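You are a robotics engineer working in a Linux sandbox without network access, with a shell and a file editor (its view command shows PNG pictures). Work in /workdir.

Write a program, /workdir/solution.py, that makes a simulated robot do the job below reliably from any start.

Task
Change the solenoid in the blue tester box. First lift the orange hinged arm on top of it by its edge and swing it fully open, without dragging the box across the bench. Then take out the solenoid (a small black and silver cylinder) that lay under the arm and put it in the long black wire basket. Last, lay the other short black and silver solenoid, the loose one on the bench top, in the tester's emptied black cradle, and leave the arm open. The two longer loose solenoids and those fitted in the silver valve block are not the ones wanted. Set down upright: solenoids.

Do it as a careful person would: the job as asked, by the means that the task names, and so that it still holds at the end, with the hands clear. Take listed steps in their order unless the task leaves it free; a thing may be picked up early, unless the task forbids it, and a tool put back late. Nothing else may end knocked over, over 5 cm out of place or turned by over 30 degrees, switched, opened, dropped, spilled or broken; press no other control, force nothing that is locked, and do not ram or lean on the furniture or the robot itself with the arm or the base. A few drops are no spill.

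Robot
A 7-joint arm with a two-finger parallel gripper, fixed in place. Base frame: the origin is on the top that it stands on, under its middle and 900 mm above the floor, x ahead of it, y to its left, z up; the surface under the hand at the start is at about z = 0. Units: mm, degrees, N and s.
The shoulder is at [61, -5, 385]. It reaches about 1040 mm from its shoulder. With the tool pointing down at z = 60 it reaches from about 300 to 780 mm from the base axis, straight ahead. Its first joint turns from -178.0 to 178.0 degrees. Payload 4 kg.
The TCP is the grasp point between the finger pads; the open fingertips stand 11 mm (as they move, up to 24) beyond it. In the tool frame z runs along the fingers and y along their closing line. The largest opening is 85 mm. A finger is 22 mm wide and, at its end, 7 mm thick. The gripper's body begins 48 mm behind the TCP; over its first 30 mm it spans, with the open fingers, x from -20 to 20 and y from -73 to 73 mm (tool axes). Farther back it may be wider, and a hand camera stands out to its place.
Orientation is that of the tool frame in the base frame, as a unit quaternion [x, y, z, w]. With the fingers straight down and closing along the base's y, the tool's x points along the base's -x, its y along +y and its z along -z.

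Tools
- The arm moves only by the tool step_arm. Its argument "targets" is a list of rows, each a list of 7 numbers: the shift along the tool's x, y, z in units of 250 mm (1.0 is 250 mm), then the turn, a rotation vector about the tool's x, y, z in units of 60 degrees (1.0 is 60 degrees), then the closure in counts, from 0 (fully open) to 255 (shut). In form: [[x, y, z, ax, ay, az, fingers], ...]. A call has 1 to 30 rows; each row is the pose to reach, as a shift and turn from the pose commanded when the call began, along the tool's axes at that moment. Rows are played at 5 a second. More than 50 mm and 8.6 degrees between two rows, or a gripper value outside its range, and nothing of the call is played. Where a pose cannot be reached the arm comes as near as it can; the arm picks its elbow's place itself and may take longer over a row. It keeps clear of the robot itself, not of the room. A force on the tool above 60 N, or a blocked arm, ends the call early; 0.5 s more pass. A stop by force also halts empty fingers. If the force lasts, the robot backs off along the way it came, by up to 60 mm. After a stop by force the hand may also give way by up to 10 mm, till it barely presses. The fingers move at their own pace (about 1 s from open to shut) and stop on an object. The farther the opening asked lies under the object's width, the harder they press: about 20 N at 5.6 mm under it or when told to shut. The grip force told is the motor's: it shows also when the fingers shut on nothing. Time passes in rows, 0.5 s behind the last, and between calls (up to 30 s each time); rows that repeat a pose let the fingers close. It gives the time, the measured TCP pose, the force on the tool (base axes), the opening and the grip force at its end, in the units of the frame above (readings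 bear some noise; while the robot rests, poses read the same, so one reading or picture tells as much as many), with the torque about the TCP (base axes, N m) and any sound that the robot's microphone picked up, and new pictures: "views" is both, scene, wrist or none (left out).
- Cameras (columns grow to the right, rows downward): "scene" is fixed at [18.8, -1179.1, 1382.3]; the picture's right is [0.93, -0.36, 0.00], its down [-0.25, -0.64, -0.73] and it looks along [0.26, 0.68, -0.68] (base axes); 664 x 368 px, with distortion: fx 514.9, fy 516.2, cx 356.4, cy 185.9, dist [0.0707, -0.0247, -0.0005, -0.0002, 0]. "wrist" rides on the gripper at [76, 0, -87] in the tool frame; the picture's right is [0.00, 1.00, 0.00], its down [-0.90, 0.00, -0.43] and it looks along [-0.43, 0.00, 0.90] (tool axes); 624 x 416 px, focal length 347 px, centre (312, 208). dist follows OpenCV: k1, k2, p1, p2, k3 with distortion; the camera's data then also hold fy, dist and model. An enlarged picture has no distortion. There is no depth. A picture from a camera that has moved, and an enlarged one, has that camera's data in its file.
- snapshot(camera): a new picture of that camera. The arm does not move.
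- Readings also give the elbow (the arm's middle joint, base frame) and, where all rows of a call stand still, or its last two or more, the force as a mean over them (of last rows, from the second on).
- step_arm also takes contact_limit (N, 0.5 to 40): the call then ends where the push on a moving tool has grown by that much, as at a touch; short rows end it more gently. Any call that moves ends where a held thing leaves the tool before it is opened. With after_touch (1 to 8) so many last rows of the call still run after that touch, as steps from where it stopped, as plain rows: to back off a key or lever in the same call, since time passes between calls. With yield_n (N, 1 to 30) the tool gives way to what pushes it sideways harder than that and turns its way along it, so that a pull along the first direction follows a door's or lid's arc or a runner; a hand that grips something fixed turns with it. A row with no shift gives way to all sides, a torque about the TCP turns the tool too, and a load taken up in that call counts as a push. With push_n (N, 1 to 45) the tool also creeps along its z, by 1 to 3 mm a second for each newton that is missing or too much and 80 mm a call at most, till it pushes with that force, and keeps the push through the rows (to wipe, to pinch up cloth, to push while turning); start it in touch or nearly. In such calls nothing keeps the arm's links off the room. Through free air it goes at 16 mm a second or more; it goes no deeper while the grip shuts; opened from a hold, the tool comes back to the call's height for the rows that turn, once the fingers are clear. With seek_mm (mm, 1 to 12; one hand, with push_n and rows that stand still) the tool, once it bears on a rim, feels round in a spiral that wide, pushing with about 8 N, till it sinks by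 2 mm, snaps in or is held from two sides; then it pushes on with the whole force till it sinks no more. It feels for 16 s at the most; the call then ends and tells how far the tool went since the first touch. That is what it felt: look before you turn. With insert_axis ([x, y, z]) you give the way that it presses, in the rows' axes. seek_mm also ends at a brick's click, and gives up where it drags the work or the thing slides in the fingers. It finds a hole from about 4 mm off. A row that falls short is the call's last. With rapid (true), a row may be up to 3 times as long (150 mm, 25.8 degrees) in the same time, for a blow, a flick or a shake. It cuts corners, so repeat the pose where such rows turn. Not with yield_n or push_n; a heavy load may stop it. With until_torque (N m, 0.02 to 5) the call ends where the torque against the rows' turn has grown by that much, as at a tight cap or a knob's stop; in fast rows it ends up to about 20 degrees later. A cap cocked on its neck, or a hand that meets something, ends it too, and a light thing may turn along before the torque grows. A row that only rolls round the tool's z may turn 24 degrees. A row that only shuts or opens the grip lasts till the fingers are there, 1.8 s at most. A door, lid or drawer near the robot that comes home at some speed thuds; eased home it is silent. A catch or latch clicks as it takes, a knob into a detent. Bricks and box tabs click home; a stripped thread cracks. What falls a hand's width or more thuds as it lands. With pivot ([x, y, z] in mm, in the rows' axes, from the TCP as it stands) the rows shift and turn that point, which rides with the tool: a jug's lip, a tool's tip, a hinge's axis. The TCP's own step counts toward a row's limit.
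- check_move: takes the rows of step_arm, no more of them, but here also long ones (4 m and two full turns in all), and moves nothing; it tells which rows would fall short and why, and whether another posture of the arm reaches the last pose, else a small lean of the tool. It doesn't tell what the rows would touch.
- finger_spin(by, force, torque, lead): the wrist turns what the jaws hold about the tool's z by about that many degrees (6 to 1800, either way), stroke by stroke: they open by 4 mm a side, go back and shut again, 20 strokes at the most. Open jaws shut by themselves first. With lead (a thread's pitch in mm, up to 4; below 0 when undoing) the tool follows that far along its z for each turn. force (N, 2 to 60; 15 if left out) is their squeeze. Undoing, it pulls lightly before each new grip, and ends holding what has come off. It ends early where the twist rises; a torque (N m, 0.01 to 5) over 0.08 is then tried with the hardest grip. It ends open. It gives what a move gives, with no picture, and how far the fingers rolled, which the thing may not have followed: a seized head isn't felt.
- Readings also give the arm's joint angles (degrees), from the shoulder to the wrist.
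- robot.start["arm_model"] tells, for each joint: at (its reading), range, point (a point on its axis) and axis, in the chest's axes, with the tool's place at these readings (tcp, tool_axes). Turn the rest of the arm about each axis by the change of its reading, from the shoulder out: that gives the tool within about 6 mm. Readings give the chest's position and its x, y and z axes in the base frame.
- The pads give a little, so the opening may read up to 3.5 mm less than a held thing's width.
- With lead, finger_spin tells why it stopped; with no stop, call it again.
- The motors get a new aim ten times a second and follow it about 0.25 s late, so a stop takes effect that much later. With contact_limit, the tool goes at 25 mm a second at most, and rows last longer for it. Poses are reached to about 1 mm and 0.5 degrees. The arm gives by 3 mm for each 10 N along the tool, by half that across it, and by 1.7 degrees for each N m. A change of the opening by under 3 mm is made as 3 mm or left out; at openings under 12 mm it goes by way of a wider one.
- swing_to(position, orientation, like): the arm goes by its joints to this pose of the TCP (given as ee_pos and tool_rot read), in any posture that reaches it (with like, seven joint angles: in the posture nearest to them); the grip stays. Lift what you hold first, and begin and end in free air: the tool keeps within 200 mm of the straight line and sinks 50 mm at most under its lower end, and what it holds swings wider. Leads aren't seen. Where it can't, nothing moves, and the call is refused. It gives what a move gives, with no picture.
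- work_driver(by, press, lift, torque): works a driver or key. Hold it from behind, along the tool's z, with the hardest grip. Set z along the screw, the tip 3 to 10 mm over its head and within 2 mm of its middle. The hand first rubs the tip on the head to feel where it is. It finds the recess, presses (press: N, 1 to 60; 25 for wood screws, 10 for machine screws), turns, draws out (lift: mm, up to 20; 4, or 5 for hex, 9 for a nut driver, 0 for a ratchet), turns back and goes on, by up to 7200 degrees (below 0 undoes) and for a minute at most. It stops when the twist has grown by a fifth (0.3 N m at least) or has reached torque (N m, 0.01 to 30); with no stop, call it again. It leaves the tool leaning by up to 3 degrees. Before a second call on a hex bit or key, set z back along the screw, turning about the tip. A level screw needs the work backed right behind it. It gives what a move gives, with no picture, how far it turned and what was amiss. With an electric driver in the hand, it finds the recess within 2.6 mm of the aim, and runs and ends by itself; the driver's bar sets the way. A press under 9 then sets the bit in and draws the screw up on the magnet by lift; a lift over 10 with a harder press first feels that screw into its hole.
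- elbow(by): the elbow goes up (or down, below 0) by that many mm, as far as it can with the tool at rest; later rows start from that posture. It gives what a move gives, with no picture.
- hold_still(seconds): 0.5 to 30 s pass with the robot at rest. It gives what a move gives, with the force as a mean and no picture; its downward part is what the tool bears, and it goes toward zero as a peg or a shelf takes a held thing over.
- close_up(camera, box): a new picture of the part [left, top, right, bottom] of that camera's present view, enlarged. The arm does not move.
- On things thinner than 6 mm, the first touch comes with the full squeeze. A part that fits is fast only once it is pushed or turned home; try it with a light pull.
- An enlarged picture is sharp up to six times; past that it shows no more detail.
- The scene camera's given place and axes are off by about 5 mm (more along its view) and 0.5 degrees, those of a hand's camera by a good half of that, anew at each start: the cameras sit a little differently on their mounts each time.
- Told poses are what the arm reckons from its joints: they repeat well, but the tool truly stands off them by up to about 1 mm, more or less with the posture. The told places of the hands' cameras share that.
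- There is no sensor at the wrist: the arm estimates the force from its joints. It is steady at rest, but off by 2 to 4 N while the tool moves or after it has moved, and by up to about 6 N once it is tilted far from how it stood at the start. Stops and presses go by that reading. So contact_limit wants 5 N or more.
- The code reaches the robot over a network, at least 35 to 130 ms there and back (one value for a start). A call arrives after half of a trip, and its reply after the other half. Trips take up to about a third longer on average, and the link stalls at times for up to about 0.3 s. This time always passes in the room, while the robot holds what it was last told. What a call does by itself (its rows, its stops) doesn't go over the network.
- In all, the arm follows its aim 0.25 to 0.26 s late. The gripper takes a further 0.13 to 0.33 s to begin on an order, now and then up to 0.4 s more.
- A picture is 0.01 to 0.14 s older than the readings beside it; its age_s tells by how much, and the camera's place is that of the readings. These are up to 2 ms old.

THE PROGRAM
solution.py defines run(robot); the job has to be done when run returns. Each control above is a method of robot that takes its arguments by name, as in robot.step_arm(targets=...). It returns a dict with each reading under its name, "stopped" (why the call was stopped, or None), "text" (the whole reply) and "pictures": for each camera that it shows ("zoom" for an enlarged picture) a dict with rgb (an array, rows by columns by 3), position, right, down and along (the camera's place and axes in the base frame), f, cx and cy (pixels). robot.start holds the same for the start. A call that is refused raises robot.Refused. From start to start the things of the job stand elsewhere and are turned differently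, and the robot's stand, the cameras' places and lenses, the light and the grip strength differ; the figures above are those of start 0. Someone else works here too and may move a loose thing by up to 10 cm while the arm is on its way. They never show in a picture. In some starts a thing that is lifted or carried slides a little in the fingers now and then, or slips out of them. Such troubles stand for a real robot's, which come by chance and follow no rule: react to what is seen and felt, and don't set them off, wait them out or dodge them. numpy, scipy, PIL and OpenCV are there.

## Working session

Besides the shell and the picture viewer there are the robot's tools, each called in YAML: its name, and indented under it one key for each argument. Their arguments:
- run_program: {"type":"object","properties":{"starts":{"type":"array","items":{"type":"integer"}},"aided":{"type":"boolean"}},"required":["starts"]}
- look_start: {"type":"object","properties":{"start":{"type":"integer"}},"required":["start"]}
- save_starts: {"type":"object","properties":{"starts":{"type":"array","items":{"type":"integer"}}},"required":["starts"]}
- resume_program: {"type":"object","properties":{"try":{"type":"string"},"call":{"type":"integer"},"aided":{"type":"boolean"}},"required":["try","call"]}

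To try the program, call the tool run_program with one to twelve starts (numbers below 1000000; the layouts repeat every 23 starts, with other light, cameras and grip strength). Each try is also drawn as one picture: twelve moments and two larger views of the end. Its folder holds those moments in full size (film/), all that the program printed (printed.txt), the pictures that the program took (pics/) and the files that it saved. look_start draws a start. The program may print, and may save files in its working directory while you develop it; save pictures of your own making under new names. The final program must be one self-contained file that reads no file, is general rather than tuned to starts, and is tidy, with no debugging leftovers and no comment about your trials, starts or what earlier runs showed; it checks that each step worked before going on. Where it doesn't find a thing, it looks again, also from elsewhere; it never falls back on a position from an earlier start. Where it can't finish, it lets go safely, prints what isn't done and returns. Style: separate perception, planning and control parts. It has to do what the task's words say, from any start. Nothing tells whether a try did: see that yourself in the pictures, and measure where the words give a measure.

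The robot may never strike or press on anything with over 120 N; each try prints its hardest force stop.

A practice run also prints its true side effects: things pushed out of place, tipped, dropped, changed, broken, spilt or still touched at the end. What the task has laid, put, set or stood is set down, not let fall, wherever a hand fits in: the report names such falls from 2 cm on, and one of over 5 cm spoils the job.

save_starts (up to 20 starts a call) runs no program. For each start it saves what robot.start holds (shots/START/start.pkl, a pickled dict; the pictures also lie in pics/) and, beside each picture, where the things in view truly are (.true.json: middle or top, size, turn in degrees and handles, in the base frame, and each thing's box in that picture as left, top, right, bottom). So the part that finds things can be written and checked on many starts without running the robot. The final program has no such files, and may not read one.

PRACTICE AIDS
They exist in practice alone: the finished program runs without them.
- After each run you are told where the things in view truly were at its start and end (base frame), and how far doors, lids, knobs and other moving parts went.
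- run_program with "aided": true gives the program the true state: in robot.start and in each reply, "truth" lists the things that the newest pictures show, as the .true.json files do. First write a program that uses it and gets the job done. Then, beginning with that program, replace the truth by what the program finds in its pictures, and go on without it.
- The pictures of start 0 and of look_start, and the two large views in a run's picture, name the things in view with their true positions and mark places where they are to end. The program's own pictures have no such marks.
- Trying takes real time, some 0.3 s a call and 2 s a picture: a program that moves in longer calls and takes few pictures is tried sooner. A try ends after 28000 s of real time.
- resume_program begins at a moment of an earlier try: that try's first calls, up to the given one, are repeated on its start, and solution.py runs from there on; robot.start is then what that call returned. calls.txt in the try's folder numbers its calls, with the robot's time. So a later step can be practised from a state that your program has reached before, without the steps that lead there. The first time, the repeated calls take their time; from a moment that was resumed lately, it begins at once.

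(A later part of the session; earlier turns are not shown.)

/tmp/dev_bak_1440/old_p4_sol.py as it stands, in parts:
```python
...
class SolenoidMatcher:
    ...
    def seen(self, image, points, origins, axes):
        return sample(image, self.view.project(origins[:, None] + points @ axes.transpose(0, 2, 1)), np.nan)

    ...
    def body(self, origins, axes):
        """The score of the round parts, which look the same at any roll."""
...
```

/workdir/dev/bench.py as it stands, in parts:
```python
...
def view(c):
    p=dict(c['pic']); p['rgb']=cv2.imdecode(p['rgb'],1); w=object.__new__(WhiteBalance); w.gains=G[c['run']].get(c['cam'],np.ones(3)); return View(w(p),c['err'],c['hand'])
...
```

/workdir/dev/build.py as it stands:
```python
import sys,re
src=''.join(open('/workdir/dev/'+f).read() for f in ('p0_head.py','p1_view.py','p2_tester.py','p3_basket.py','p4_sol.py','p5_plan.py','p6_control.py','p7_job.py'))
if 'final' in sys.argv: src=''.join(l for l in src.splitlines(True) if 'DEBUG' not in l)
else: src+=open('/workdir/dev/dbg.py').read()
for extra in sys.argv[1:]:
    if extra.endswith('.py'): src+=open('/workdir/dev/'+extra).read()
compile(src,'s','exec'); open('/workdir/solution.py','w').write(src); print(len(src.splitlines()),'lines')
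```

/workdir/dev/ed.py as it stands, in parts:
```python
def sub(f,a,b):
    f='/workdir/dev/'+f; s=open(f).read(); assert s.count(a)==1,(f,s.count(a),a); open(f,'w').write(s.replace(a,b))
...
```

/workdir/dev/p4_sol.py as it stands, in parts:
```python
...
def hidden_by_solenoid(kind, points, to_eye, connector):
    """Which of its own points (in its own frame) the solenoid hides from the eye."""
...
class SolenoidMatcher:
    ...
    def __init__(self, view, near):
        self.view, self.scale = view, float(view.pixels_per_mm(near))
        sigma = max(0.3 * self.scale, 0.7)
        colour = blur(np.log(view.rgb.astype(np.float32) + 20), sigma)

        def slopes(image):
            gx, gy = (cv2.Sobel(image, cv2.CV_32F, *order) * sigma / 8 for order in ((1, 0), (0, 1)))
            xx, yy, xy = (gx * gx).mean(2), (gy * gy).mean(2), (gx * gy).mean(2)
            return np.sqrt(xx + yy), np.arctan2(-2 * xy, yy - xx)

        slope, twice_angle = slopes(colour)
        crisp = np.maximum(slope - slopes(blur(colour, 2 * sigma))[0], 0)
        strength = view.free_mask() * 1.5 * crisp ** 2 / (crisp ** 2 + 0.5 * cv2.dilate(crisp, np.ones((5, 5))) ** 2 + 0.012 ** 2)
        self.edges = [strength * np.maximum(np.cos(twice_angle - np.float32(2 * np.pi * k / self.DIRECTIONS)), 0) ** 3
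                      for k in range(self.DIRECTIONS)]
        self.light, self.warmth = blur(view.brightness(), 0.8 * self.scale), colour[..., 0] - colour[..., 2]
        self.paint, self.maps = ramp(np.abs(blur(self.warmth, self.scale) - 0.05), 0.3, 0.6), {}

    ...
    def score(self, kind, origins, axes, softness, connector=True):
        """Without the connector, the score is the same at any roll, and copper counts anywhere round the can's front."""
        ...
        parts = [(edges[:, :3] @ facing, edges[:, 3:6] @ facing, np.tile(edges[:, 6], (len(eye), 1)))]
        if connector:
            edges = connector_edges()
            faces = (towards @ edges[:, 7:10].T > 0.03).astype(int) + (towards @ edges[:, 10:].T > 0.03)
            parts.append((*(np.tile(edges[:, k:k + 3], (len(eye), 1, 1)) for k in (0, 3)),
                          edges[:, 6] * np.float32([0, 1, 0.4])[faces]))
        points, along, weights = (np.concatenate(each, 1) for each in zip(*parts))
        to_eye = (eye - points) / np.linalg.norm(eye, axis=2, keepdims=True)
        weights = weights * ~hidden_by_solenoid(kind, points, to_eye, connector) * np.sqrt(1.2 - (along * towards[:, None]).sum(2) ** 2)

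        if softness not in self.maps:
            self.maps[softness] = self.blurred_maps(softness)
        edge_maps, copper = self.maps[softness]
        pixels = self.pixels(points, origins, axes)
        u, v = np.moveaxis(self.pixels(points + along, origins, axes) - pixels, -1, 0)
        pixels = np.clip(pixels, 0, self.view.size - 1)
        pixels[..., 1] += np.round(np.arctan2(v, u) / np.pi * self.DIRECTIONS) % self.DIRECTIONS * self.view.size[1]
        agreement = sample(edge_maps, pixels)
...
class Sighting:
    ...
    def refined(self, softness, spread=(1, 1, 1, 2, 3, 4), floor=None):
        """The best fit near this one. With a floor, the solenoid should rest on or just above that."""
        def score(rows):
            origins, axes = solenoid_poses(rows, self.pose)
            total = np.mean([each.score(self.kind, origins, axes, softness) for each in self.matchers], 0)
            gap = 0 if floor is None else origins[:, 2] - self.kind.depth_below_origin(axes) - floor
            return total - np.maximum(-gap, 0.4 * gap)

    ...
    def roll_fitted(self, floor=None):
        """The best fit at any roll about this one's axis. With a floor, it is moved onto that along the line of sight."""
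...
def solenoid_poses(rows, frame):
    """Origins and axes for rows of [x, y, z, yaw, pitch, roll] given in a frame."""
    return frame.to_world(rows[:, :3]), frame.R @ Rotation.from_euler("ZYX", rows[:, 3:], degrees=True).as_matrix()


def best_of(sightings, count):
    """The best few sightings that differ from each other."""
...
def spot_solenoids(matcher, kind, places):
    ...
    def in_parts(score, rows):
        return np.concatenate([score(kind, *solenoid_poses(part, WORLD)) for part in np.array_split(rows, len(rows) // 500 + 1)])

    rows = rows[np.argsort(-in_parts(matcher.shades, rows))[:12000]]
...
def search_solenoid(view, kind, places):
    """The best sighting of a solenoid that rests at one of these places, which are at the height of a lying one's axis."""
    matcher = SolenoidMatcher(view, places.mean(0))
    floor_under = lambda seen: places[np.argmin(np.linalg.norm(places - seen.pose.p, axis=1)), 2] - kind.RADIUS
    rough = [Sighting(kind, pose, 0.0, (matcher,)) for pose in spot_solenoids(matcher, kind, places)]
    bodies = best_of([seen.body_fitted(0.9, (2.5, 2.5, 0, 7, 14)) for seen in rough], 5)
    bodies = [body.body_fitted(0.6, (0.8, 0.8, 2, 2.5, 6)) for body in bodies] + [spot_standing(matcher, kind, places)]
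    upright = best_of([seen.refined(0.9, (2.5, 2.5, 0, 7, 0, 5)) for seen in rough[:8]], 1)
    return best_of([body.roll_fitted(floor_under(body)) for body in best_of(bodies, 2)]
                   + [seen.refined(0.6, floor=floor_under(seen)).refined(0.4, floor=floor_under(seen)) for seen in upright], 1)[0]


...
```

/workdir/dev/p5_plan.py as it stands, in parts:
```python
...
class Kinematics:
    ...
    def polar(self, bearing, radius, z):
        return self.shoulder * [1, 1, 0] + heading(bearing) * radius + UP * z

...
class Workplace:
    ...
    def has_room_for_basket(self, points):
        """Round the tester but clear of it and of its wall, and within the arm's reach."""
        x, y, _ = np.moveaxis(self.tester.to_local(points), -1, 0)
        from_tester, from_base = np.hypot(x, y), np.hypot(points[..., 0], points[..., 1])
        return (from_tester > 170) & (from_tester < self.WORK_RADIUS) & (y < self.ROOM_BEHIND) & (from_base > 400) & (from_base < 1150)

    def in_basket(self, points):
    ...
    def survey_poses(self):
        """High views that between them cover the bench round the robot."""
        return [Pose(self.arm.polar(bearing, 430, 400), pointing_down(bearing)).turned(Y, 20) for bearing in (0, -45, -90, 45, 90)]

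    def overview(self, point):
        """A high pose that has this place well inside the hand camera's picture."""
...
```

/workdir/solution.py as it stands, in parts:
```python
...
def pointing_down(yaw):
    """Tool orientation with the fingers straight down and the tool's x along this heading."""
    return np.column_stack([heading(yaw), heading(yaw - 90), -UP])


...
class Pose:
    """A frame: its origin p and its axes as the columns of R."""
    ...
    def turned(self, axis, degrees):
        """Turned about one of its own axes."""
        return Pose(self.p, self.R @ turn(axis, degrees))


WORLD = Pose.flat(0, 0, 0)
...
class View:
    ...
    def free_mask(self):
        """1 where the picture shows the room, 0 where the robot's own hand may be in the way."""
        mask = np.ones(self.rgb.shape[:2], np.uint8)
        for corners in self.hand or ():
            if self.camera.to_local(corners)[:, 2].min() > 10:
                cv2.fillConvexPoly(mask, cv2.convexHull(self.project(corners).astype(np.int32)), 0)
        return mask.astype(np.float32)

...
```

```bash
cd /workdir; sed -n 1230,1660p solution.py
```

```text
            for swivel, dip in itertools.product((0, 25, 50), (9, 3)):
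                right = turn(UP, -swivel) @ basket.R[:, 0]
                right = unit(right - ahead * (right @ ahead))
                camera = Pose(eye, np.column_stack([right, np.cross(ahead, right), ahead])).turned(X, -dip)
                seen, tool = camera.to_local(rim), camera * mount.inverse()
                if (np.abs(seen[:, :2] / seen[:, 2:]) < Hand.FIELD_OF_VIEW).all() and self.may_look_from(tool):
                    return tool
        return None

    def view_of(self, point, mount):
        """A pose at travel height or above that has this place in good view."""
        if self.in_basket(point):
            return self.view_of_basket(self.basket, mount)
        for tool in self.views_round_tester(point):
            if self.arm.reaches(tool):
                return tool
        bearing, radius = self.arm.bearing(point), self.arm.radius(point)
        tool = Pose(self.arm.polar(bearing, max(radius - 30, 275), TRAVEL_HEIGHT), pointing_down(bearing))
        return self.off_the_wall(self.arm.raised(tool.turned(Y, np.clip((radius - 650) / 8, 0, 30)), TRAVEL_HEIGHT))

    def views_round_tester(self, point):
        """For a place on or close by the tester: poses from which neither its open arm nor its sides are in the way."""
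        half_size = np.array([Tester.HALF_LENGTH, Tester.HALF_DEPTH])
        if self.over_tester(point):
            yield Pose(self.tester.p + UP * TRAVEL_HEIGHT, pointing_down(self.tester.yaw - 90))
        elif self.over_tester(point, half_size + 45):
            local = self.tester.to_local(point)[:2]
            outwards = self.tester.yaw + azimuth(local - np.clip(local, -half_size, half_size))
            for aside in (0, 35, -35):
                yield Pose(np.append(point[:2], TRAVEL_HEIGHT), pointing_down(outwards + aside))

    def side_views(self, pose):
        """Poses at travel height that show a solenoid from either side."""
        offset = 0.35 * (TRAVEL_HEIGHT - pose.p[2])
        for side in (90, -90):
            tools = (Pose(pose.at_height(TRAVEL_HEIGHT).p + heading(yaw) * offset, pointing_down(yaw))
                     for yaw in pose.yaw + side + np.array([0, 25, -25]))
            yield from itertools.islice(filter(self.may_look_from, tools), 1)

    def search_views(self, point, mount):
        """Where to look for a solenoid that went missing at this point: (pose, middle of the area, its radius)."""
        areas = [(point, 150)] + [(thing.p, radius) for thing, radius in ((self.tester, 150), (self.basket, 150))
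                                  if np.linalg.norm((thing.p - point)[:2]) < 350]
        views = [(self.view_of(middle, mount), middle, radius) for middle, radius in areas]
        views.append((self.off_the_wall(self.overview(point)), point, 290))
        return [view for view in views if view[0] is not None and self.arm.reaches(view[0])]

    # ---- room for the hand ----

    def too_far_back(self, tool):
        """How far the hand goes beyond the room that it may use behind the tester, which is plugged into a wall there."""
        return max(self.tester.to_local(tool.to_world(hand_points(round(Hand.WIDEST))))[:, 1].max() - self.ROOM_BEHIND, 0)

    def off_the_wall(self, tool):
        return tool.moved(-self.too_far_back(tool) * self.tester.R[:, 1])

    def may_look_from(self, tool):
        return self.arm.reaches(tool) and not self.too_far_back(tool)

    def hand_is_clear(self, tool, opening):
        points = tool.to_world(hand_points(round(opening)))
        if points[:, 2].min() < (Basket.FLOOR if self.in_basket(tool.p) else 0) + 1:
            return False
        if not self.in_basket(tool.p) and self.too_far_back(tool):
            return False
        x, y, z = self.tester.to_local(points).T
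        behind_arm = (y - Tester.HINGE[1]) - (z - Tester.HINGE[2]) * np.tan(np.radians(Tester.ARM_OPEN - 90))
        if ((np.abs(x) < 57) & (behind_arm > -10) & (behind_arm < 30) & (z < Tester.HINGE[2] + Tester.ARM_LENGTH + 4)).any():
            return False
        if any(((np.abs(x) > x0) & (np.abs(x) < x1) & (y > y0) & (y < y1) & (z < top)).any()
               for (x0, x1), (y0, y1), top in Tester.KEEP_OUT):
            return False
        if self.basket is None or np.linalg.norm((tool.p - self.basket.p)[:2]) > 330:
            return True
        local = self.basket.inverse() * tool
        return lift_over_rim(local.p[None], local.R[None], Hand.boxes(opening), 1.0)[0] <= 0

    def above(self, tool):
        """Where the hand waits before it goes down to this pose."""
        return self.arm.raised(tool, Basket.RIM + 55) if self.in_basket(tool.p) else tool.moved(UP * 50)

    def admits(self, tool, grip):
        return (self.arm.reaches(tool, self.above(tool))
                and all(self.hand_is_clear(tool, opening) for opening in (grip.opening, grip.width)))

    # ---- opening the tester ----

    def plan_opening(self, angle):
        """The fork's path from this opening angle on; None if the robot cannot reach all of it."""
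        paths = ([self.tester * pose for pose in Fork(skew).path(angle)] for skew in (22, 11, 0))
        return next((path for path in paths if self.arm.reaches(*path)), None)

    # ---- into the cradle ----

    def cradle_poses(self, held):
        """Tool poses that lay a solenoid held like this in the cradle: (cost, tool), cheapest first.
        One that is held end on is set on its back's rim, half way over."""
        end, pitch, roll = lattice((0, 180), (0, -45), range(-180, 180, 5)).T
        axes = self.tester.R @ Rotation.from_euler("ZYX", np.column_stack([end, pitch, roll]), degrees=True).as_matrix()
        lean = np.degrees(np.arccos(np.clip(-axes[:, 2] @ held.R[2], -1, 1)))
        costs = 4 * np.abs(roll) + 10 * np.abs(pitch) + 0.3 * lean + 3 * np.maximum(lean - 35, 0) + end / 36
        heights = heading(np.abs(pitch))[:, :2] @ (Solenoid.RADIUS, NEW.length / 2)
        for index in np.argsort(costs):
            for gap in (0.5, 3.0, 6.0) if lean[index] <= self.MOST_LEAN else ():
                middle = self.tester.to_world(UP * (Tester.CRADLE_FLOOR + heights[index] + gap))
                yield costs[index], Pose(middle - axes[index] @ NEW.middle, axes[index]) * held.inverse()

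    def plan_laying(self, grip, held):
        """(cost, tool) of the best way into the cradle; the tool is None if there is none."""
        return next((option for option in self.cradle_poses(held) if self.admits(option[1], grip)), (np.inf, None))

    def grasps(self, kind, pose):
        """Ways to take a solenoid as it lies: (cost, grasp)."""
        free_lean = 35 if self.over_tester(pose.p) else 20  # off the tester, things unseen may stand close by
        leans, can_leans, can_tips = range(-50, 51, 5), range(-25, 26, 5), (0, -10, 10, -25, 25, -40, 40)
        for (extra, grip, *angles), side in itertools.product((
                (0, Grip.by_ends(kind, 9), [0], [0], leans),
                (8, Grip.by_ends(kind, 7), [0], [0], leans),
                (16, Grip.by_ends(kind, 5), range(-12, 13, 6), range(-10, 16, 5), leans),
                (110, Grip.by_shoulders(kind), range(-12, 13, 6), range(0, 16, 5), leans),
                (150, Grip.by_can(kind, 5), (0, -10, 10), can_tips, can_leans),
                (150, Grip.by_can(kind, 5, play=28), (-22, 22, -35, 35), can_tips, can_leans),
                (260, Grip.by_can(kind, 2), (0, -10, 10), can_tips, can_leans)), (1, -1)):
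            rows = lattice(*angles, [0])
            for row, tool in zip(rows, map(Pose, *grip.tools(pose, side, rows))):
                slant = np.degrees(np.arccos(np.clip(-tool.R[2, 2], -1, 1)))
                yield (extra + grip.misfit(row) + 0.3 * slant + 5 * max(slant - free_lean, 0)
                       + 0.2 * max(abs(self.arm.spin(tool)) - 120, 0)), Grasp(grip, tool, grip.held_after(pose, side, row))

    def grasps_on_end(self, kind, pose):
        """Ways to take a standing solenoid; best with the fingers to either side of its block."""
        grip = Grip.by_nozzle(kind)
        for spin, slant in lattice(range(-180, 180, 15), range(-20, 21, 10)):
            R = pointing_down(azimuth(pose.R[:, 2]) + spin) @ turn(Y, slant)
            tool = Pose(pose.to_world(X * (grip.centre + 0.2 * abs(slant))) - R[:, 2] * grip.hold, R)
            yield 2 * abs(slant) + abs(wrap(spin, 180)), Grasp(grip, tool, tool.inverse() * pose)

    def grasps_in_basket(self, kind, pose):
        """The hand only just fits into the basket, so here each way to take a solenoid is searched for."""
        roll = roll_of(pose)
        ways = [(0, Grip.by_ends(kind, 3), (-14, -8, -40, -7), (14, 22, 40, 7)),
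                (40, Grip.by_shoulders(kind), (-20, -4, -40, -9), (20, 22, 40, 9)),
                (80, Grip.by_can(kind, 3, play=36), (-45, -40, -40, -6), (45, 40, 40, 8))]
        if abs(roll) < 70:
            ways.append((100, Grip.by_block(kind), (-22, -5, max(roll - 48, -40), -9), (22, 16, min(roll + 48, 40), 9)))
        for (extra, grip, lowest, highest), side in itertools.product(ways, (1, -1)):

            def score(rows):
                p, R = grip.tools(self.basket.inverse() * pose, side, rows)
                excess = np.maximum.reduce([self.lowest_in_basket(grip, p, R, Hand.boxes(grip.opening), 1.5) - p[:, 2],
                                            self.overreach(p, R), (lowest - rows).max(1), (rows - highest).max(1)])
                return -grip.misfit(rows.T) - 60 * np.maximum(excess, 0)

            for start in (-15, 15):
                row, value = evolve(score, (0, 5, start, 0), np.subtract(highest, lowest) / 4, 14, 120)
                if value > -grip.misfit(row) - 30:
                    tool = Pose(*(values[0] for values in grip.tools(pose, side, row[None])))
                    yield extra - value, Grasp(grip, tool, grip.held_after(pose, side, row))

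    def plan_grasp_for_cradle(self, kind, pose, missed):
        """The grasp from which the solenoid can be laid in the cradle most nearly upright, unlike any that missed."""
        grasps = self.grasps_on_end if stands_on_end(pose) else self.grasps_in_basket if self.in_basket(pose.p) else self.grasps
        options = [(cost + 120 * sum(is_near(grasp.tool, tool, 15, 25) for tool in missed), grasp)
                   for cost, grasp in grasps(kind, pose)]
        best, best_cost = None, np.inf
        for cost, grasp in sorted(options, key=lambda option: option[0]):
            if cost >= best_cost:
                break
            if cost + next(self.cradle_poses(grasp.held), [np.inf])[0] < best_cost and self.admits(grasp.tool, grasp.grip):
                cost += self.plan_laying(grasp.grip, grasp.held)[0]
                if cost < best_cost:
                    best, best_cost = grasp, cost
        return best

    # ---- into the basket ----

    def lowest_in_basket(self, grip, positions, orientations, boxes, margin):
        """For tool poses in the basket's frame: the lowest height with the fingers off the floor and the boxes off the walls."""
        pads = np.vstack([corners(box) for width in (grip.width, grip.opening) for box in Hand.fingers(width)[[0, 1, 4, 5]]])
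        return np.maximum(Basket.FLOOR + 1.5 - (orientations[:, 2] @ pads.T).min(1),
                          positions[:, 2] + lift_over_rim(positions, orientations, boxes, margin))

    def overreach(self, positions, orientations):
        """For tool poses in the basket's frame: how far the arm's stretch or the wrist's turn would be exceeded."""
        wrists = positions - self.arm.hand * orientations[:, :, 2] - self.basket.to_local(self.arm.shoulder)
        spins = wrap(azimuth(orientations[:, :, 0].T) - azimuth(wrists.T))
        return np.maximum(np.linalg.norm(wrists, axis=1) - self.arm.stretch + 1, (np.abs(spins) - 164) / 5)

    def plan_set_down(self, kind, grip, held, any_roll=False):
        """The hand is about as wide as the basket and the arm near full stretch: search place, turn and lean
        for the least fall, well clear of the basket's end. With any_roll the grasp is still to be chosen, and will make up for the lean."""
        entry_shift, entry_height, half_way = -20 * X, Basket.RIM + 35, 80.0
        axis = held.to_world([[kind.back, 0, 0], [kind.FRONT, 0, 0]])
        body = np.array([axis.min(0) - [13, 0, 12], axis.max(0) + [13, 0, 12]])
        boxes = np.vstack([Hand.boxes(grip.opening), [body]])

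        def judge(rows):
            R = Rotation.from_euler("ZYX", rows[:, 2:], degrees=True).as_matrix() @ pointing_down(-90)
            p = np.column_stack([rows[:, :2], np.zeros(len(rows))]) - R[:, :, 2] * grip.hold
            rise, solenoid_up = R[:, 2], R[:, 2] @ held.R
            resting = Basket.FLOOR - (rise @ axis.T).min(1) + kind.RADIUS * np.sqrt(1 - solenoid_up[:, 0] ** 2)
            p[:, 2] = np.maximum(resting, self.lowest_in_basket(grip, p, R, boxes, 3.0))
            gap, pitch = p[:, 2] - resting, np.abs(rows[:, 3])
            roll = 0 if any_roll else np.abs(np.degrees(np.arctan2(solenoid_up[:, 1], solenoid_up[:, 2])))
            entry = p + entry_shift + UP * (entry_height - resting - gap + grip.hold)[:, None]
            overreach = np.max([self.overreach(place, R) for place in (p, p + UP * half_way, entry)], 0)
            cost = (gap * (1 + pitch / 15) + 0.35 * pitch + 0.08 * np.abs(rows[:, 4]) + 0.05 * np.abs(rows[:, 2])
                    + 0.3 * roll + 2 * np.maximum(roll - 3, 0) + 5 * np.maximum(overreach, 0)
                    + 10 * np.maximum(np.abs(rows[:, 1]) - 28, 0) + 0.2 * np.maximum(np.abs(rows[:, 0]) - 70, 0))
            return cost, gap, p, R, entry

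        random, best_row, best_cost = np.random.default_rng(0), None, np.inf
        for middle in ([-80, -10, 0, -3, 2], [-75, 10, 0, -12, 14]):
            spread = np.array([20, 10, 6, 8, 8])
            for _ in range(12):
                rows = middle + spread * random.standard_normal((160, 5))
                costs = judge(rows)[0]
                elite = rows[np.argsort(costs)[:16]]
                middle, spread = elite.mean(0), 0.4 * spread + 0.75 * elite.std(0)
                if costs.min() < best_cost:
                    best_row, best_cost = elite[0], costs.min()
        _, gap, p, R, entry = (values[0] for values in judge(best_row[None]))
        path = [self.basket * Pose(place, R) for place in (entry, p + UP * half_way, p)]
        return SetDown(path, gap, abs(best_row[3]), best_row[4]) if self.arm.reaches(*path) else None

    def plan_grasp_for_basket(self, kind, pose):
        """The firmest grasp of an upright solenoid in the cradle that leaves no more than a short fall in the basket.
        The camera faces away from the open arm."""
        side = 1 if (pose.R[:, 0] @ self.tester.R[:, 0]) < 0 else -1
        for grip, longest_fall in ((Grip.by_ends(kind, 8), 4.5), (Grip.by_ends(kind, 5), 5.5), (Grip.by_block(kind), 35)):
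            plan = self.plan_set_down(kind, grip, grip.held(side, 0), any_roll=True)
            if plan is not None and plan.gap + plan.pitch / 3 <= longest_fall:
                held = grip.held(side, plan.lean)
                return Grasp(grip, pose * held.inverse(), held, plan)
        return None


@functools.lru_cache(maxsize=None)
def hand_points(opening):
    """Points that fill the hand, closely on the fingers."""
    boxes = Hand.boxes(opening)
    steps = np.where(boxes[:, 1, 2] > 0, 4.0, 14.0)
    return np.vstack([lattice(*[np.linspace(low, high, int((high - low) / step) + 2) for low, high in box.T])
                      for box, step in zip(boxes, steps)])


# ======================================================================================
# Control
# ======================================================================================

class Setback(Exception):
    """A step did not work, and may be tried again."""


class Dropped(Setback):
    """The held solenoid has left the fingers."""


class Blocked(Setback):
    """The hand met something on its way."""


class FellShort(Setback):
    """The arm did not get to a pose, with nothing in its way."""


class Failure(Exception):
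    """The job cannot be finished."""


class Arm:
    """Moves the robot and takes its pictures."""
    ROWS_PER_CALL, TOUCH = 20, 7.0

    def __init__(self, robot):
        self.robot, self.reading = robot, robot.start
        self.kinematics = Kinematics(robot.start)
        self.first_tool = self.tool
        pictures = robot.start["pictures"]
        self.balance = {camera: WhiteBalance(pictures[camera]) for camera in ("scene", "wrist")}
        self.first_views = {camera: View(balance(pictures[camera])) for camera, balance in self.balance.items()}
        self.mount = self.tool.inverse() * self.first_views["wrist"].camera
        self.camera_error = np.zeros(6)
        self.closure, self.held_width, self.collisions = 0, None, 0

    @property
    def tool(self):
        return Pose(np.array(self.reading["ee_pos"], float), Rotation.from_quat(self.reading["tool_rot"]).as_matrix())

    @property
    def opening(self):
        return self.reading["grip_width"]

    # ---- moves ----

    def play(self, poses, **options):
        """One call of rows, given as poses in the base frame. Returns why it stopped, if it did."""
        here = self.tool
        rows = [[*(here.to_local(pose.p) / 250).tolist(),
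                 *(Rotation.from_matrix(here.R.T @ pose.R).as_rotvec(degrees=True) / 60).tolist(), self.closure]
                for pose in poses + poses[-1:]]
        try:
            self.reading = self.robot.step_arm(targets=rows, views="none", **options)
        except self.robot.Refused as refusal:
            raise FellShort(f"a move was refused ({refusal})") from refusal
        self.check_hold()
        return self.reading["stopped"]

    def check_hold(self):
        if self.held_width is not None and ("left the tool" in (self.reading["stopped"] or "")
                                            or self.opening < self.held_width - 5):
            self.held_width = None
            raise Dropped("the solenoid slipped out of the fingers")

    def is_at(self, pose, mm, degrees):
        return is_near(self.tool, pose, mm, degrees)

    def move(self, waypoints, mm=35.0):
        """Through the waypoints to the last of them, `mm` a row; gently while something is held."""
        start = self.tool
        poses = in_steps(start, waypoints, *((mm, 7.5) if self.held_width is None else (min(mm, 16.0), 5.0)))
        for first in range(0, len(poses), self.ROWS_PER_CALL):
            part = poses[first:first + self.ROWS_PER_CALL]
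            stopped = self.play(part)
            if not stopped and not self.is_at(part[-1], 6, 3) and self.is_at(part[-1], 30, 10):
                stopped = self.play(in_steps(self.tool, part[-1:], 10, 3))
            if stopped:
                self.back_off([start, *poses])
                raise Blocked("the hand met something")
            if not self.is_at(part[-1], 9, 4):
                raise FellShort("the arm could not get there")

    def back_off(self, way):
        """After a collision: two rows back along the way that led to it."""
        self.collisions += 1
        reached = np.argmin([np.linalg.norm(pose.p - self.tool.p) + 3 * angle_between(pose.R, self.tool.R) for pose in way])
        self.play(in_steps(self.tool, way[max(reached - 2, 0):max(reached, 1)][::-1], 15, 5)[:self.ROWS_PER_CALL])

    def feel(self, waypoints, limit=TOUCH):
        """Slowly through the waypoints, stopping at a touch. Returns the way left to the last of them."""
        poses = in_steps(self.tool, waypoints, 5.0, 3.0)
        for first in range(0, len(poses), self.ROWS_PER_CALL):
            if self.play(poses[first:first + self.ROWS_PER_CALL], contact_limit=limit):
                break
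        return float(np.linalg.norm(self.tool.p - waypoints[-1].p))

    def settle(self, goal):
        """Take out what a long move has left of its error."""
        if not self.is_at(goal, 1.0, 0.5):
            self.move([goal])

    def swing_directly(self, goal):
        joints = self.kinematics.joints(goal)
        if joints is None:
            raise FellShort("a pose is out of reach")
        try:
            self.reading = self.robot.swing_to(position=goal.p.tolist(), like=joints.tolist(),
                                               orientation=Rotation.from_matrix(goal.R).as_quat().tolist())
        except self.robot.Refused as refusal:
            raise FellShort(f"a swing was refused ({refusal})") from refusal
        self.check_hold()
        if self.reading["stopped"]:
            self.collisions += 1
            raise Blocked("the hand met something")

    def swing(self, goal):
        """By the joints into the planning posture, in free air; by way of a high pose if no way leads there at once."""
        bearing = self.kinematics.bearing(self.tool.p)
        for by_way_of in ([], *([self.kinematics.home(bearing + aside)] for aside in (0, 30, -30))):
            with contextlib.suppress(FellShort):
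                for pose in (*by_way_of, goal):
                    self.swing_directly(pose)
                return
        raise FellShort("the arm found no way into its working posture")

    def unwind(self):
        """Back into the planning posture; high and close to the base, where the hand has room to swing out."""
        self.rise(TRAVEL_HEIGHT)
        home = self.kinematics.home(self.kinematics.bearing(self.tool.p))
        with contextlib.suppress(FellShort):
            self.move([Pose(home.p, self.tool.R)])
        self.swing(home)

    def travel(self, goal):
        """To a pose, by way of the travel height unless it is close by."""
        if self.is_at(goal, 1.0, 0.5):
            return
        if self.is_at(goal.at_height(self.tool.p[2]), 25, 20):
            self.move([goal])
        else:
            if self.reading["joint angles"][5] < 0:
                self.unwind()
            try:
                self.move(self.kinematics.route(self.tool, goal))
            except FellShort:
                self.unwind()
                self.move(self.kinematics.route(self.tool, goal))
        self.settle(goal)

    def rise(self, z, mm=25.0):
        self.move([self.kinematics.raised(self.tool, z)], mm)

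    # ---- fingers ----

    def set_opening(self, opening):
        self.held_width, self.closure = None, Hand.counts(opening)
        for _ in range(3):
            if abs(self.opening - opening) > 2.5:
                self.play([self.tool] * 3)

    def grip(self, width):
        """Close on something of this width, and check that it is there."""
        self.closure = Hand.counts(width - 10)
        self.play([self.tool] * 7)
        if not width - 4 < self.opening < width + 2.5:
            raise Setback(f"the fingers closed to {self.opening:.0f} mm instead of {width:.0f}")
        self.held_width = self.opening

    # ---- pictures ----

    def as_view(self, camera, picture):
        picture = self.balance[camera](picture)
        if camera == "scene":
            return View(picture)
        return View(picture, self.camera_error, [self.tool.to_world(corners(box)) for box in Hand.fingers(self.opening)])

    def look(self, camera):
        return self.as_view(camera, self.robot.snapshot(camera=camera)["pictures"][camera])

    def close_up(self, camera, point, radius):
        """An enlarged view that shows `radius` mm round a point."""
```

```bash
cd /workdir; sed -n 1660,2120p solution.py
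```

```text
        """An enlarged view that shows `radius` mm round a point."""
        view = self.first_views[camera]
        if camera == "wrist":
            point = self.first_tool.to_world(self.tool.to_local(point))
        half = np.clip(radius * view.pixels_per_mm(point) / view.size[1], 1 / 12, 1 / 2) * view.size
        middle = np.clip(view.project(point), half, view.size - half)
        box = np.round([*(middle - half), *(middle + half)]).astype(int).tolist()
        return self.as_view(camera, self.robot.close_up(camera=camera, box=box)["pictures"]["zoom"])


# ======================================================================================
# The job
# ======================================================================================

class Finder:
    """Takes the cameras to where things can be seen, and keeps the workplace up to date."""

    def __init__(self, arm, place):
        self.arm, self.place = arm, place

    def wide_views(self):
        """The fixed camera's view, then both cameras' from a row of high poses."""
        yield self.arm.look("scene")
        for pose in self.place.survey_poses():
            self.arm.travel(pose)
            yield self.arm.look("wrist")
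            yield self.arm.look("scene")

    # ---- the tester ----

    def measure_tester(self):
        plate_middle = Tester.arm_points([0, Tester.ARM_LENGTH / 2, Tester.ARM_HALF_THICKNESS], 0)
        for view in self.wide_views():
            rough = find_tester(view)
            if rough is None:
                continue
            self.arm.swing(self.place.overview(rough.to_world(plate_middle)))
            rough = find_tester(self.arm.look("wrist")) or rough
            point, pictures = rough.to_world(plate_middle), []
            for pose in self.place.calibration_poses(point):
                self.arm.move([pose])
                pictures.append(self.arm.close_up("wrist", point, 70).picture)
            tester, error, misfit = calibrate_on_tester(pictures, rough)
            if misfit < 0.6:
                self.place.tester, self.arm.camera_error = tester, error
                return
        raise Failure("the tester was not found")

    def views_of_tester(self):
        for pose in (self.place.view_of(self.place.tester.p, self.arm.mount), self.place.overview(self.place.tester.p)):
            self.arm.travel(pose)
            yield self.arm.look("wrist")

    def opening_angle(self):
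        """Of the orange arm, seen from above. The tester is followed if it has been shifted."""
        for view in self.views_of_tester():
            tester = refit_tester(view, self.place.tester, half_hidden=True) or self.place.tester
            angle, overlap = arm_angle(view, tester)
            if overlap > 0.55:
                self.place.tester = tester
                return angle
        raise Failure("the tester's orange arm is no longer to be seen")

    def angle_from_beside(self):
        """Of the orange arm, with the hand close to its edge."""
        angle, overlap = arm_angle(self.arm.look("wrist"), self.place.tester)
        if overlap < 0.6:
            raise Setback("the orange arm is no longer where it was")
        return angle

    def follow_cradle(self):
        """Take up any shift of the open tester, seen from where the hand is or, if that hides it, from above."""
        for view in itertools.chain([self.arm.look("wrist")], self.views_of_tester()):
            tester = refit_tester(view, self.place.tester)
            if tester is not None:
                self.place.tester = tester
                return
        raise Failure("the tester's cradle is no longer to be seen")

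    # ---- the basket ----

    def measure_basket(self):
        known, area = [self.place.basket] if self.place.basket else [], self.place.has_room_for_basket
        guesses = (guess for view in self.wide_views() for guess in guess_baskets(view, area, self.place.tester.p))
        for guess in itertools.chain(known, guesses):
            for _ in range(2):
                pose = self.place.view_of_basket(self.place.near_end_first(guess), self.arm.mount)
                if pose is None:
                    break
                self.arm.travel(pose)
                view = self.arm.look("wrist")
                fits = (fit_basket(view, each) for each in [guess] + guess_baskets(view, area, guess.p))
                basket = next(filter(None, fits), None)
                if basket is None:
                    break
                if np.linalg.norm(basket.p - guess.p) < 50:
                    self.place.basket = self.place.near_end_first(basket)
                    return
                guess = basket
        raise Failure("the wire basket was not found")

    def basket_is_in_place(self):
        """From just above the basket: is it where it was measured? Takes up what error there is."""
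        seen = refit_basket(self.arm.look("wrist"), self.place.basket, self.arm.tool.p)
        self.place.basket = seen or self.place.basket
        return seen is not None

    # ---- the solenoids ----

    def matcher_at(self, point, radius):
        return SolenoidMatcher(self.arm.close_up("wrist", point, radius), point)

    def search(self, camera, kind, point, radius):
        """A likely sighting within `radius` of a point, from where the camera stands; None if there is none."""
        view = self.arm.close_up(camera, self.place.resting(point), radius + 38)
        seen = search_solenoid(view, kind, self.place.resting(disc(point, radius, 3)))
        if seen.score < Sighting.LIKELY:
            return None
        if self.place.in_basket(seen.pose.p):
            return seen if kind is OLD else None
        return seen if stands_on_end(seen.pose) or not seen.is_the_other_kind() else None

    def best_places(self, camera, kind, points, radius):
        """Where close-ups round these points show something like this solenoid, best first."""
        found = []
        for seen in filter(None, (self.search(camera, kind, point, radius) for point in points)):
            found.append(seen.without_views())
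            if seen.score > Sighting.SURE + 3:
                break
        return [seen.pose.p for seen in best_of(found, 2)]

    def likely_places(self, kind, hint):
        """Places worth a close look: first at and round the hint, if there is one, then all over the work area."""
        if hint is not None:
            yield hint
            for pose, middle, radius in self.place.search_views(hint, self.arm.mount):
                self.arm.travel(pose)
                changes = small_changes(self.arm.look("scene"), self.arm.first_views["scene"], self.place.in_work_area, hint)
                yield from self.best_places("scene", kind, changes, 24)
                view = self.arm.look("wrist")
                tiles = [tile for tile in disc(middle, radius, 70) if shows_black(view, self.place.resting(disc(tile, 60, 3)))]
                yield from self.best_places("wrist", kind, tiles, 50)
        for view in self.wide_views():
            things = small_things(view, self.place.in_work_area)
            yield from self.best_places("wrist" if view.hand else "scene", kind, things, 24)

    def inspect(self, kind, point):
        """A sighting near a point, from above and, if it may be rolled and can be seen so, from both sides; or None."""
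        above = self.place.view_of(point, self.arm.mount)
        if above is None or not self.place.arm.reaches(above):
            return None
        self.arm.travel(above)
        seen = self.search("wrist", kind, point, 35)
        if seen is None or seen.plainly_upright or stands_on_end(seen.pose) or self.place.in_basket(seen.pose.p):
            return seen
        matchers = []
        for pose in self.place.side_views(seen.pose):
            self.arm.travel(pose)
            matchers.append(self.matcher_at(seen.pose.to_world(kind.middle), 50))
        if matchers:
            seen = seen.triangulated(matchers)
        return seen if seen.score > Sighting.LIKELY else None

    def is_beyond_doubt(self, seen):
        """The basket's mesh lowers every score, so less is asked there."""
        if self.place.in_basket(seen.pose.p):
            return seen.upright or seen.score > Sighting.SURE
        return seen.score > Sighting.SURE + 3

    def locate(self, kind, hint):
        """The first sighting that is beyond doubt or, when all has been searched, the best of the others.
        A weak one counts only near the hint, since other parts on the bench look much the same."""
        doubtful = []
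        for point in self.likely_places(kind, hint):
            if all(np.linalg.norm((point - seen.pose.p)[:2]) > 15 for seen in doubtful):
                seen = self.inspect(kind, point)
                if seen is not None:
                    if self.is_beyond_doubt(seen):
                        return seen
                    doubtful.append(seen.without_views())
        credible = [seen for seen in doubtful if seen.score > Sighting.SURE - 2
                    or hint is not None and np.linalg.norm((seen.pose.p - hint)[:2]) < 250]
        if not credible:
            raise Failure(f"the {kind.name} was not found")
        return best_of(credible, 1)[0]

    def confirm(self, seen):
        """The sighting made more exact by a look from just above, if the solenoid is still there."""
        matcher = self.matcher_at(seen.pose.to_world(seen.kind.middle), 45)
        now = replace(seen, matchers=(matcher,)).refined(0.9).refined(0.4)
        if now.score < Sighting.LIKELY - 4 or not is_near(now.pose, seen.pose, 8, 25):
            raise Setback(f"the {seen.kind.name} is no longer where it was")
        now = replace(now, matchers=(*seen.matchers, matcher)).refined(0.6).refined(0.4)
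        return now.settled_on(self.place.resting(now.pose.to_world(seen.kind.middle))[2] - Solenoid.RADIUS)

    def in_hand(self, kind, grasp):
        """The solenoid's pose in the tool frame: the grasp's own unless the hand camera shows that it has slid."""
        expected = self.arm.tool * grasp.held
        seen = Sighting(kind, expected, 0.0, (self.matcher_at(expected.to_world(kind.middle), 40),))
        seen = seen.refined(0.9, (1, 2.5, 3, 3, 5, 8)).refined(0.4)
        if grasp.grip != Grip.by_block(kind):  # the block, which tells the roll, is in sight
            rolled = seen.roll_fitted()
            seen = rolled if rolled.score > seen.score + 3 else seen
        slid = seen.slid_from(expected)
        if seen.score < Sighting.SURE or is_near(slid, expected, 2.5, 9):
            return grasp.held
        return self.arm.tool.inverse() * slid


class Job:
    ATTEMPTS, COLLISIONS = 16, 3

    def __init__(self, robot):
        self.arm = Arm(robot)
        self.place = Workplace(self.arm.kinematics)
        self.finder = Finder(self.arm, self.place)
        self.last_seen = {OLD: None, NEW: None}
        self.taken, self.grasp, self.missed, self.fallen = None, None, [], False
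        self.basket_in_doubt, self.basket_surveys = True, 0
        self.shortcomings = []
        self.steps = [("open the orange arm", self.open_tester),
                      ("put the old solenoid in the basket", self.remove_old),
                      ("lay the new solenoid in the cradle", self.fit_new),
                      ("leave the orange arm open", self.open_tester)]

    def run(self):
        try:
            while self.steps:
                self.persist(self.steps[0][1])
                self.steps.pop(0)
        except Failure as failure:
            print(f"Stopped, because {failure}.")
        finally:
            self.withdraw()
        left = self.shortcomings + [name for name, _ in self.steps]
        print(f"Not done: {'; '.join(left)}." if left else
              "Done: the old solenoid is in the basket, the new one in the cradle, and the orange arm is open.")

    def persist(self, step):
        """Repeat a step, which looks and then acts, until its look finds the work done."""
        trouble = "a step had no effect"
        for _ in range(self.ATTEMPTS):
            try:
                self.put_back()
                if step():
                    return
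            except (Setback, *FIT_ERRORS) as setback:
                trouble = str(setback)
                if self.arm.collisions >= self.COLLISIONS:
                    break
                print(f"Trying again: {trouble}.")
        raise Failure(trouble)

    # ---- the steps: each returns True once it sees that its work is done ----

    def open_tester(self):
        if self.place.tester is None:
            self.finder.measure_tester()
        angle = self.finder.opening_angle()
        if angle > Tester.ARM_OPEN - 8:
            return True
        angle = angle if angle > 10 else 0.0
        path = self.place.plan_opening(angle)
        if path is None:
            raise Failure("the orange arm is out of reach")
        self.arm.set_opening(Fork.OPENING)
        self.arm.travel(path[0].moved(UP * 40))
        try:
            closer = self.finder.angle_from_beside()
            if closer > Tester.ARM_OPEN - 6:
                return True
            if abs(closer - angle) > 10:
                raise Setback("the orange arm is no longer at the angle it had")
            self.arm.move(path[:1], 20)
            if self.arm.feel(path[1:2]) > 4:
                self.arm.move(path[:1], 10)
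                raise Blocked("the fingers did not get round the orange arm's edge")
            self.arm.move(path[2:], 5.5)
        finally:
            self.arm.rise(self.arm.tool.p[2] + 70)
            self.arm.set_opening(Hand.WIDEST)
        return False

    def remove_old(self):
        if self.basket_in_doubt:
            self.finder.measure_basket()
            self.basket_in_doubt, self.basket_surveys = False, self.basket_surveys + 1
        try:
            seen = self.look_for(OLD)
        except Failure:
            if self.last_seen[OLD] is None or not self.place.in_basket(self.last_seen[OLD]):
                raise
            self.shortcomings.append("check the old solenoid (it went into the basket, but is not to be seen there)")
            return True
        if seen.upright and self.place.in_cradle(OLD, seen.pose):
            grasp = self.place.plan_grasp_for_basket(OLD, seen.pose)
            if grasp is None:
                raise Failure("the basket is out of reach")
            self.pick(seen, grasp)
            self.set_in_basket(OLD)
            return False
        if self.place.in_basket(seen.pose.p):
            if seen.upright:
                if self.fallen:
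                    print("The old solenoid fell into the basket; it lies upright there.")
                return True
            if len(self.missed) > 1 or self.place.plan_grasp_for_cradle(OLD, seen.pose, self.missed) is None:
                self.shortcomings.append("turn the old solenoid upright (it lies in the basket where the hand cannot take it)")
                return True
        self.bring_to_cradle(seen)
        return False

    def fit_new(self):
        seen = self.look_for(NEW)
        if not (seen.upright and self.place.in_cradle(NEW, seen.pose)):
            self.bring_to_cradle(seen)
        elif self.fallen:  # it has dropped or toppled into its place: set it down properly
            self.take(seen)
            self.put_back()
        else:
            return True
        return False

    # ---- handling a solenoid ----

    def look_for(self, kind):
        self.arm.rise(TRAVEL_HEIGHT)
        self.arm.set_opening(Hand.WIDEST)
        hint = self.last_seen[kind]
        seen = self.finder.locate(kind, self.place.tester.p if hint is None and kind is OLD else hint)
        self.last_seen[kind] = seen.pose.p
        return seen

    @contextlib.contextmanager
    def carrying(self):
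        """Note where the solenoid leaves the hand, and whether it is let go or slips."""
        self.fallen = False
        try:
            yield
        except Dropped:
            self.fallen = True
            raise
        finally:
            if self.arm.held_width is None:
                self.last_seen[self.taken] = (self.arm.tool * self.grasp.held).p

    def pick(self, seen, grasp):
        """Take hold and lift, after a last look from just above unless the basket's mesh is in the way of that."""
        self.grasp = grasp
        self.arm.set_opening(grasp.grip.opening)
        try:
            self.approach(self.place.above(grasp.tool))
            if not self.place.in_basket(seen.pose.p):
                self.grasp = grasp.following(seen.pose, self.finder.confirm(seen).pose)
            self.arm.move([self.place.above(self.grasp.tool)], 20)
            if self.arm.feel([self.grasp.tool]) > 3:
                raise Blocked(f"the fingers met something beside the {seen.kind.name}")
            self.arm.grip(grasp.grip.width)
        except Setback:
            self.missed.append(self.grasp.tool)
            self.let_go()
            raise
        self.taken, self.missed = seen.kind, []
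        with self.carrying():
            self.arm.move([self.place.above(self.grasp.tool)], 12)

    def approach(self, goal):
        """Apart from the tester and the basket, what stands on the bench is unknown, so there the hand feels its way down."""
        if not (self.place.over_tester(goal.p) or self.place.in_basket(goal.p)):
            self.arm.travel(self.arm.kinematics.raised(goal, TRAVEL_HEIGHT))
            if self.arm.feel([goal], 2 * Arm.TOUCH) > 4:
                raise Blocked("the hand met something on its way down")
        self.arm.travel(goal)

    def let_go(self):
        self.arm.set_opening(self.grasp.grip.opening)
        self.arm.move([self.place.above(self.arm.tool)], 15)

    def take(self, seen):
        grasp = self.place.plan_grasp_for_cradle(seen.kind, seen.pose, self.missed)
        if grasp is None:
            raise Failure(f"the {seen.kind.name} lies where the hand cannot take it")
        self.pick(seen, grasp)

    def bring_to_cradle(self, seen):
        """Lay the solenoid in the cradle, as nearly upright as one hold allows."""
        kind = seen.kind
        self.take(seen)
        with self.carrying():
            self.arm.travel(self.laying_pose().moved(UP * 90))
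            self.finder.follow_cradle()
            self.grasp = replace(self.grasp, held=self.finder.in_hand(kind, self.grasp))
            tool = self.laying_pose()
            self.arm.travel(self.place.above(tool))
            self.arm.move([tool.moved(UP * 22)], 20)
            short = self.arm.feel([tool.moved(-UP)])
            if short > (8 if abs(roll_of(tool * self.grasp.held)) < 50 else 15):
                self.arm.move([self.place.above(tool)], 15)
                raise Blocked(f"the {kind.name} met something above the cradle")
            self.arm.set_opening(self.grasp.grip.opening)
        self.fallen = abs(pitch_of(tool * self.grasp.held)) > 20
        self.let_go()

    def laying_pose(self):
        tool = self.place.plan_laying(self.grasp.grip, self.grasp.held)[1]
        if tool is None:
            raise Setback("there is no way into the cradle with this hold")
        return tool

    def set_in_basket(self, kind):
        with self.carrying():
            for offset in (0, 2.5, -2.5):
                plan = self.go_over_basket(kind).moved(self.place.basket.R[:, 1] * offset)
                try:
                    self.arm.move(plan.path[:1], 15)
                    short = self.arm.feel(plan.path[1:])
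                    if short < 3 or plan.gap + short < 15:
                        self.arm.set_opening(self.grasp.grip.opening)
                        return
                finally:
                    self.arm.move([self.arm.tool] + [pose for pose in plan.path[1::-1] if pose.p[2] > self.arm.tool.p[2]], 15)
        raise Blocked("the hand found no way down into the basket")

    def go_over_basket(self, kind):
        """Bring the held solenoid just above the rim; returns the way down, fitted to what is seen there."""
        for _ in range(3):
            grasp, planned_for = self.grasp, self.place.basket
            self.arm.travel(grasp.set_down.path[0])
            if not self.finder.basket_is_in_place() and self.basket_surveys < 3:
                self.basket_in_doubt = True
                raise Setback("the basket is no longer where it was")
            held, shift = self.finder.in_hand(kind, grasp), self.place.basket.p - planned_for.p
            if held is grasp.held and np.linalg.norm(shift) < 4:
                self.grasp = replace(grasp, set_down=grasp.set_down.moved(shift))
                return self.grasp.set_down
            plan = self.place.plan_set_down(kind, grasp.grip, held)
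            if plan is None or abs(roll_of(plan.path[-1] * held)) > 9 or plan.gap > grasp.set_down.gap + 6:
                raise Setback(f"the {kind.name} cannot be set down upright with this hold")
            self.grasp = replace(grasp, held=held, set_down=plan)
        raise Setback("the basket or the hold looks different each time")

    # ---- leaving things safe ----

    def put_back(self):
        """Set a solenoid that is still held down where it was taken."""
        if self.arm.held_width is not None:
            with self.carrying():
                self.arm.travel(self.place.above(self.grasp.tool))
                self.arm.feel([self.grasp.tool])
                self.arm.set_opening(self.grasp.grip.opening)
            self.let_go()

    def withdraw(self):
        with contextlib.suppress(Setback):
            self.put_back()
        with contextlib.suppress(Setback):
            self.arm.rise(TRAVEL_HEIGHT + 50)


def run(robot):
    Job(robot).run()
```

```bash
cd /workdir; awk 'length>128 {print FILENAME": "FNR": "length}' solution.py; python - <<'E'
import ast,re,collections
src=open('/workdir/solution.py').read()
t=ast.parse(src)
names=collections.Counter(re.findall(r'[A-Za-z_]\w*',src))
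defs=set()
for n in ast.walk(t):
    if isinstance(n,(ast.FunctionDef,ast.ClassDef)): defs.add(n.name)
    if isinstance(n,ast.Name) and isinstance(n.ctx,ast.Store): defs.add(n.id)
    if isinstance(n,ast.Attribute) and isinstance(n.ctx,ast.Store): defs.add(n.attr)
    if isinstance(n,ast.arg): defs.add(n.arg)
    if isinstance(n,(ast.Import,ast.ImportFrom)):
        for a in n.names: defs.add(a.asname or a.name)
print([d for d in defs if names[d]<2])
# unused locals / args per function
for f in ast.walk(t):
    if isinstance(f,ast.FunctionDef):
        st={n.id for n in ast.walk(f) if isinstance(n,ast.Name) and isinstance(n.ctx,ast.Store)}|{a.arg for a in f.args.args}
        ld={n.id for n in ast.walk(f) if isinstance(n,ast.Name) and isinstance(n.ctx,ast.Load)}
        u=st-ld-{'_','self','cls'}
        if u: print(f.name,u)
E
python -m pyflakes solution.py 2>&1 | head; grep -n DEBUG dev/p*.py | wc -l; grep -n -B1 DEBUG dev/p*.py | grep -E '(if|else|for|try|except).*:$' | head; tail -c 300 dev/p4_sol.py | cat -A | tail -4
```

```text
solution.py: 707: 130
solution.py: 746: 136
solution.py: 871: 129
solution.py: 897: 130
solution.py: 1184: 135
solution.py: 1210: 131
solution.py: 1407: 129
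solution.py: 1420: 140
['__mul__', '__call__']
python3.13: No module named pyflakes
24
dev/p6_control.py-80-            if not stopped and not self.is_at(part[-1], 6, 3) and self.is_at(part[-1], 30, 10):
dev/p6_control.py-86-            if not self.is_at(part[-1], 9, 4):
        scale = view.pixels_per_mm(place)$
        if max(width, height) < 110 * scale and area > 150 * scale ** 2 and in_area(place):$
            places.append(place)$
    return sorted(places, key=lambda place: np.linalg.norm(place - near))[:4]$
```

```bash
cd /workdir/dev; cp -r /workdir/dev /tmp/dev_bak_$(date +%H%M) 2>/dev/null; cat ed.py; python - <<'E'
from ed import sub
open('p4_sol.py','a').write('\n\n')
sub('p4_sol.py','''        strength = view.free_mask() * 1.5 * crisp ** 2 / (crisp ** 2 + 0.5 * cv2.dilate(crisp, np.ones((5, 5))) ** 2 + 0.012 ** 2)
''','''        crispest_near = cv2.dilate(crisp, np.ones((5, 5)))
        strength = view.free_mask() * 1.5 * crisp ** 2 / (crisp ** 2 + 0.5 * crispest_near ** 2 + 0.012 ** 2)
''')
sub('p4_sol.py','''        weights = weights * ~hidden_by_solenoid(kind, points, to_eye, connector) * np.sqrt(1.2 - (along * towards[:, None]).sum(2) ** 2)
''','''        foreshortening = np.sqrt(1.2 - (along * towards[:, None]).sum(2) ** 2)
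        weights = weights * ~hidden_by_solenoid(kind, points, to_eye, connector) * foreshortening
''')
sub('p4_sol.py','''        return np.concatenate([score(kind, *solenoid_poses(part, WORLD)) for part in np.array_split(rows, len(rows) // 500 + 1)])
''','''        parts = np.array_split(rows, len(rows) // 500 + 1)
        return np.concatenate([score(kind, *solenoid_poses(part, WORLD)) for part in parts])
''')
sub('p4_sol.py','''    return best_of([body.roll_fitted(floor_under(body)) for body in best_of(bodies, 2)]
                   + [seen.refined(0.6, floor=floor_under(seen)).refined(0.4, floor=floor_under(seen)) for seen in upright], 1)[0]
''','''    fits = [body.roll_fitted(floor_under(body)) for body in best_of(bodies, 2)]
    fits += [seen.refined(0.6, floor=floor_under(seen)).refined(0.4, floor=floor_under(seen)) for seen in upright]
    return best_of(fits, 1)[0]
''')
sub('p5_plan.py','''        return (from_tester > 170) & (from_tester < self.WORK_RADIUS) & (y < self.ROOM_BEHIND) & (from_base > 400) & (from_base < 1150)
''','''        round_tester = (from_tester > 170) & (from_tester < self.WORK_RADIUS) & (y < self.ROOM_BEHIND)
        return round_tester & (from_base > 400) & (from_base < 1150)
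''')
sub('p5_plan.py','''        return [Pose(self.arm.polar(bearing, 430, 400), pointing_down(bearing)).turned(Y, 20) for bearing in (0, -45, -90, 45, 90)]
''','''        return [Pose(self.arm.polar(bearing, 430, 400), pointing_down(bearing)).turned(Y, 20)
                for bearing in (0, -45, -90, 45, 90)]
''')
sub('p5_plan.py','''"""For tool poses in the basket's frame: the lowest height with the fingers off the floor and the boxes off the walls."""''',
 '''"""For tool poses in the basket's frame: the least height that keeps the fingers off its floor, the boxes off its walls."""''') if False else None
sub('p5_plan.py','''"""For tool poses in the basket's frame: the lowest height with the fingers off the floor and the boxes off the walls."""''',
 '''"""For tool poses in the basket's frame: the least height with the fingers off the floor and the boxes off the rim."""''')
sub('p5_plan.py','''        for the least fall, well clear of the basket's end. With any_roll the grasp is still to be chosen, and will make up for the lean."""''',
 '''        for the least fall, well clear of the basket's end.

        With any_roll the grasp is still to be chosen, and will make up for the lean."""''')
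E
python build.py final; awk 'length>128 {print FILENAME": "FNR": "length}' ../solution.py; sed -n 75,95p p6_control.py; grep -n -B2 -A2 "^# Planning" ../solution.py
```

```text
def sub(f,a,b):
    f='/workdir/dev/'+f; s=open(f).read(); assert s.count(a)==1,(f,s.count(a),a); open(f,'w').write(s.replace(a,b))
def between(f,a,z,b):
    f='/workdir/dev/'+f; s=open(f).read(); assert s.count(a)==1,(f,s.count(a),a); i=s.index(a); j=s.index(z,i+len(a)); open(f,'w').write(s[:i]+b+s[j:])
2130 lines
        start = self.tool
        poses = in_steps(start, waypoints, *((mm, 7.5) if self.held_width is None else (min(mm, 16.0), 5.0)))
        for first in range(0, len(poses), self.ROWS_PER_CALL):
            part = poses[first:first + self.ROWS_PER_CALL]
            stopped = self.play(part)
            if not stopped and not self.is_at(part[-1], 6, 3) and self.is_at(part[-1], 30, 10):
                DEBUG('lag', self.tool.p, part[-1].p, self.reading["joint angles"], self.reading["force"])
                stopped = self.play(in_steps(self.tool, part[-1:], 10, 3))
            if stopped:
                self.back_off([start, *poses])
                raise Blocked("the hand met something")
            if not self.is_at(part[-1], 9, 4):
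                DEBUG('short', self.tool.p, part[-1].p, self.reading["joint angles"], self.reading["force"])
                raise FellShort("the arm could not get there")

    def back_off(self, way):
        """After a collision: two rows back along the way that led to it."""
        self.collisions += 1
        reached = np.argmin([np.linalg.norm(pose.p - self.tool.p) + 3 * angle_between(pose.R, self.tool.R) for pose in way])
        self.play(in_steps(self.tool, way[max(reached - 2, 0):max(reached, 1)][::-1], 15, 5)[:self.ROWS_PER_CALL])

940-
941-# ======================================================================================
942:# Planning
943-# ======================================================================================
944-
```

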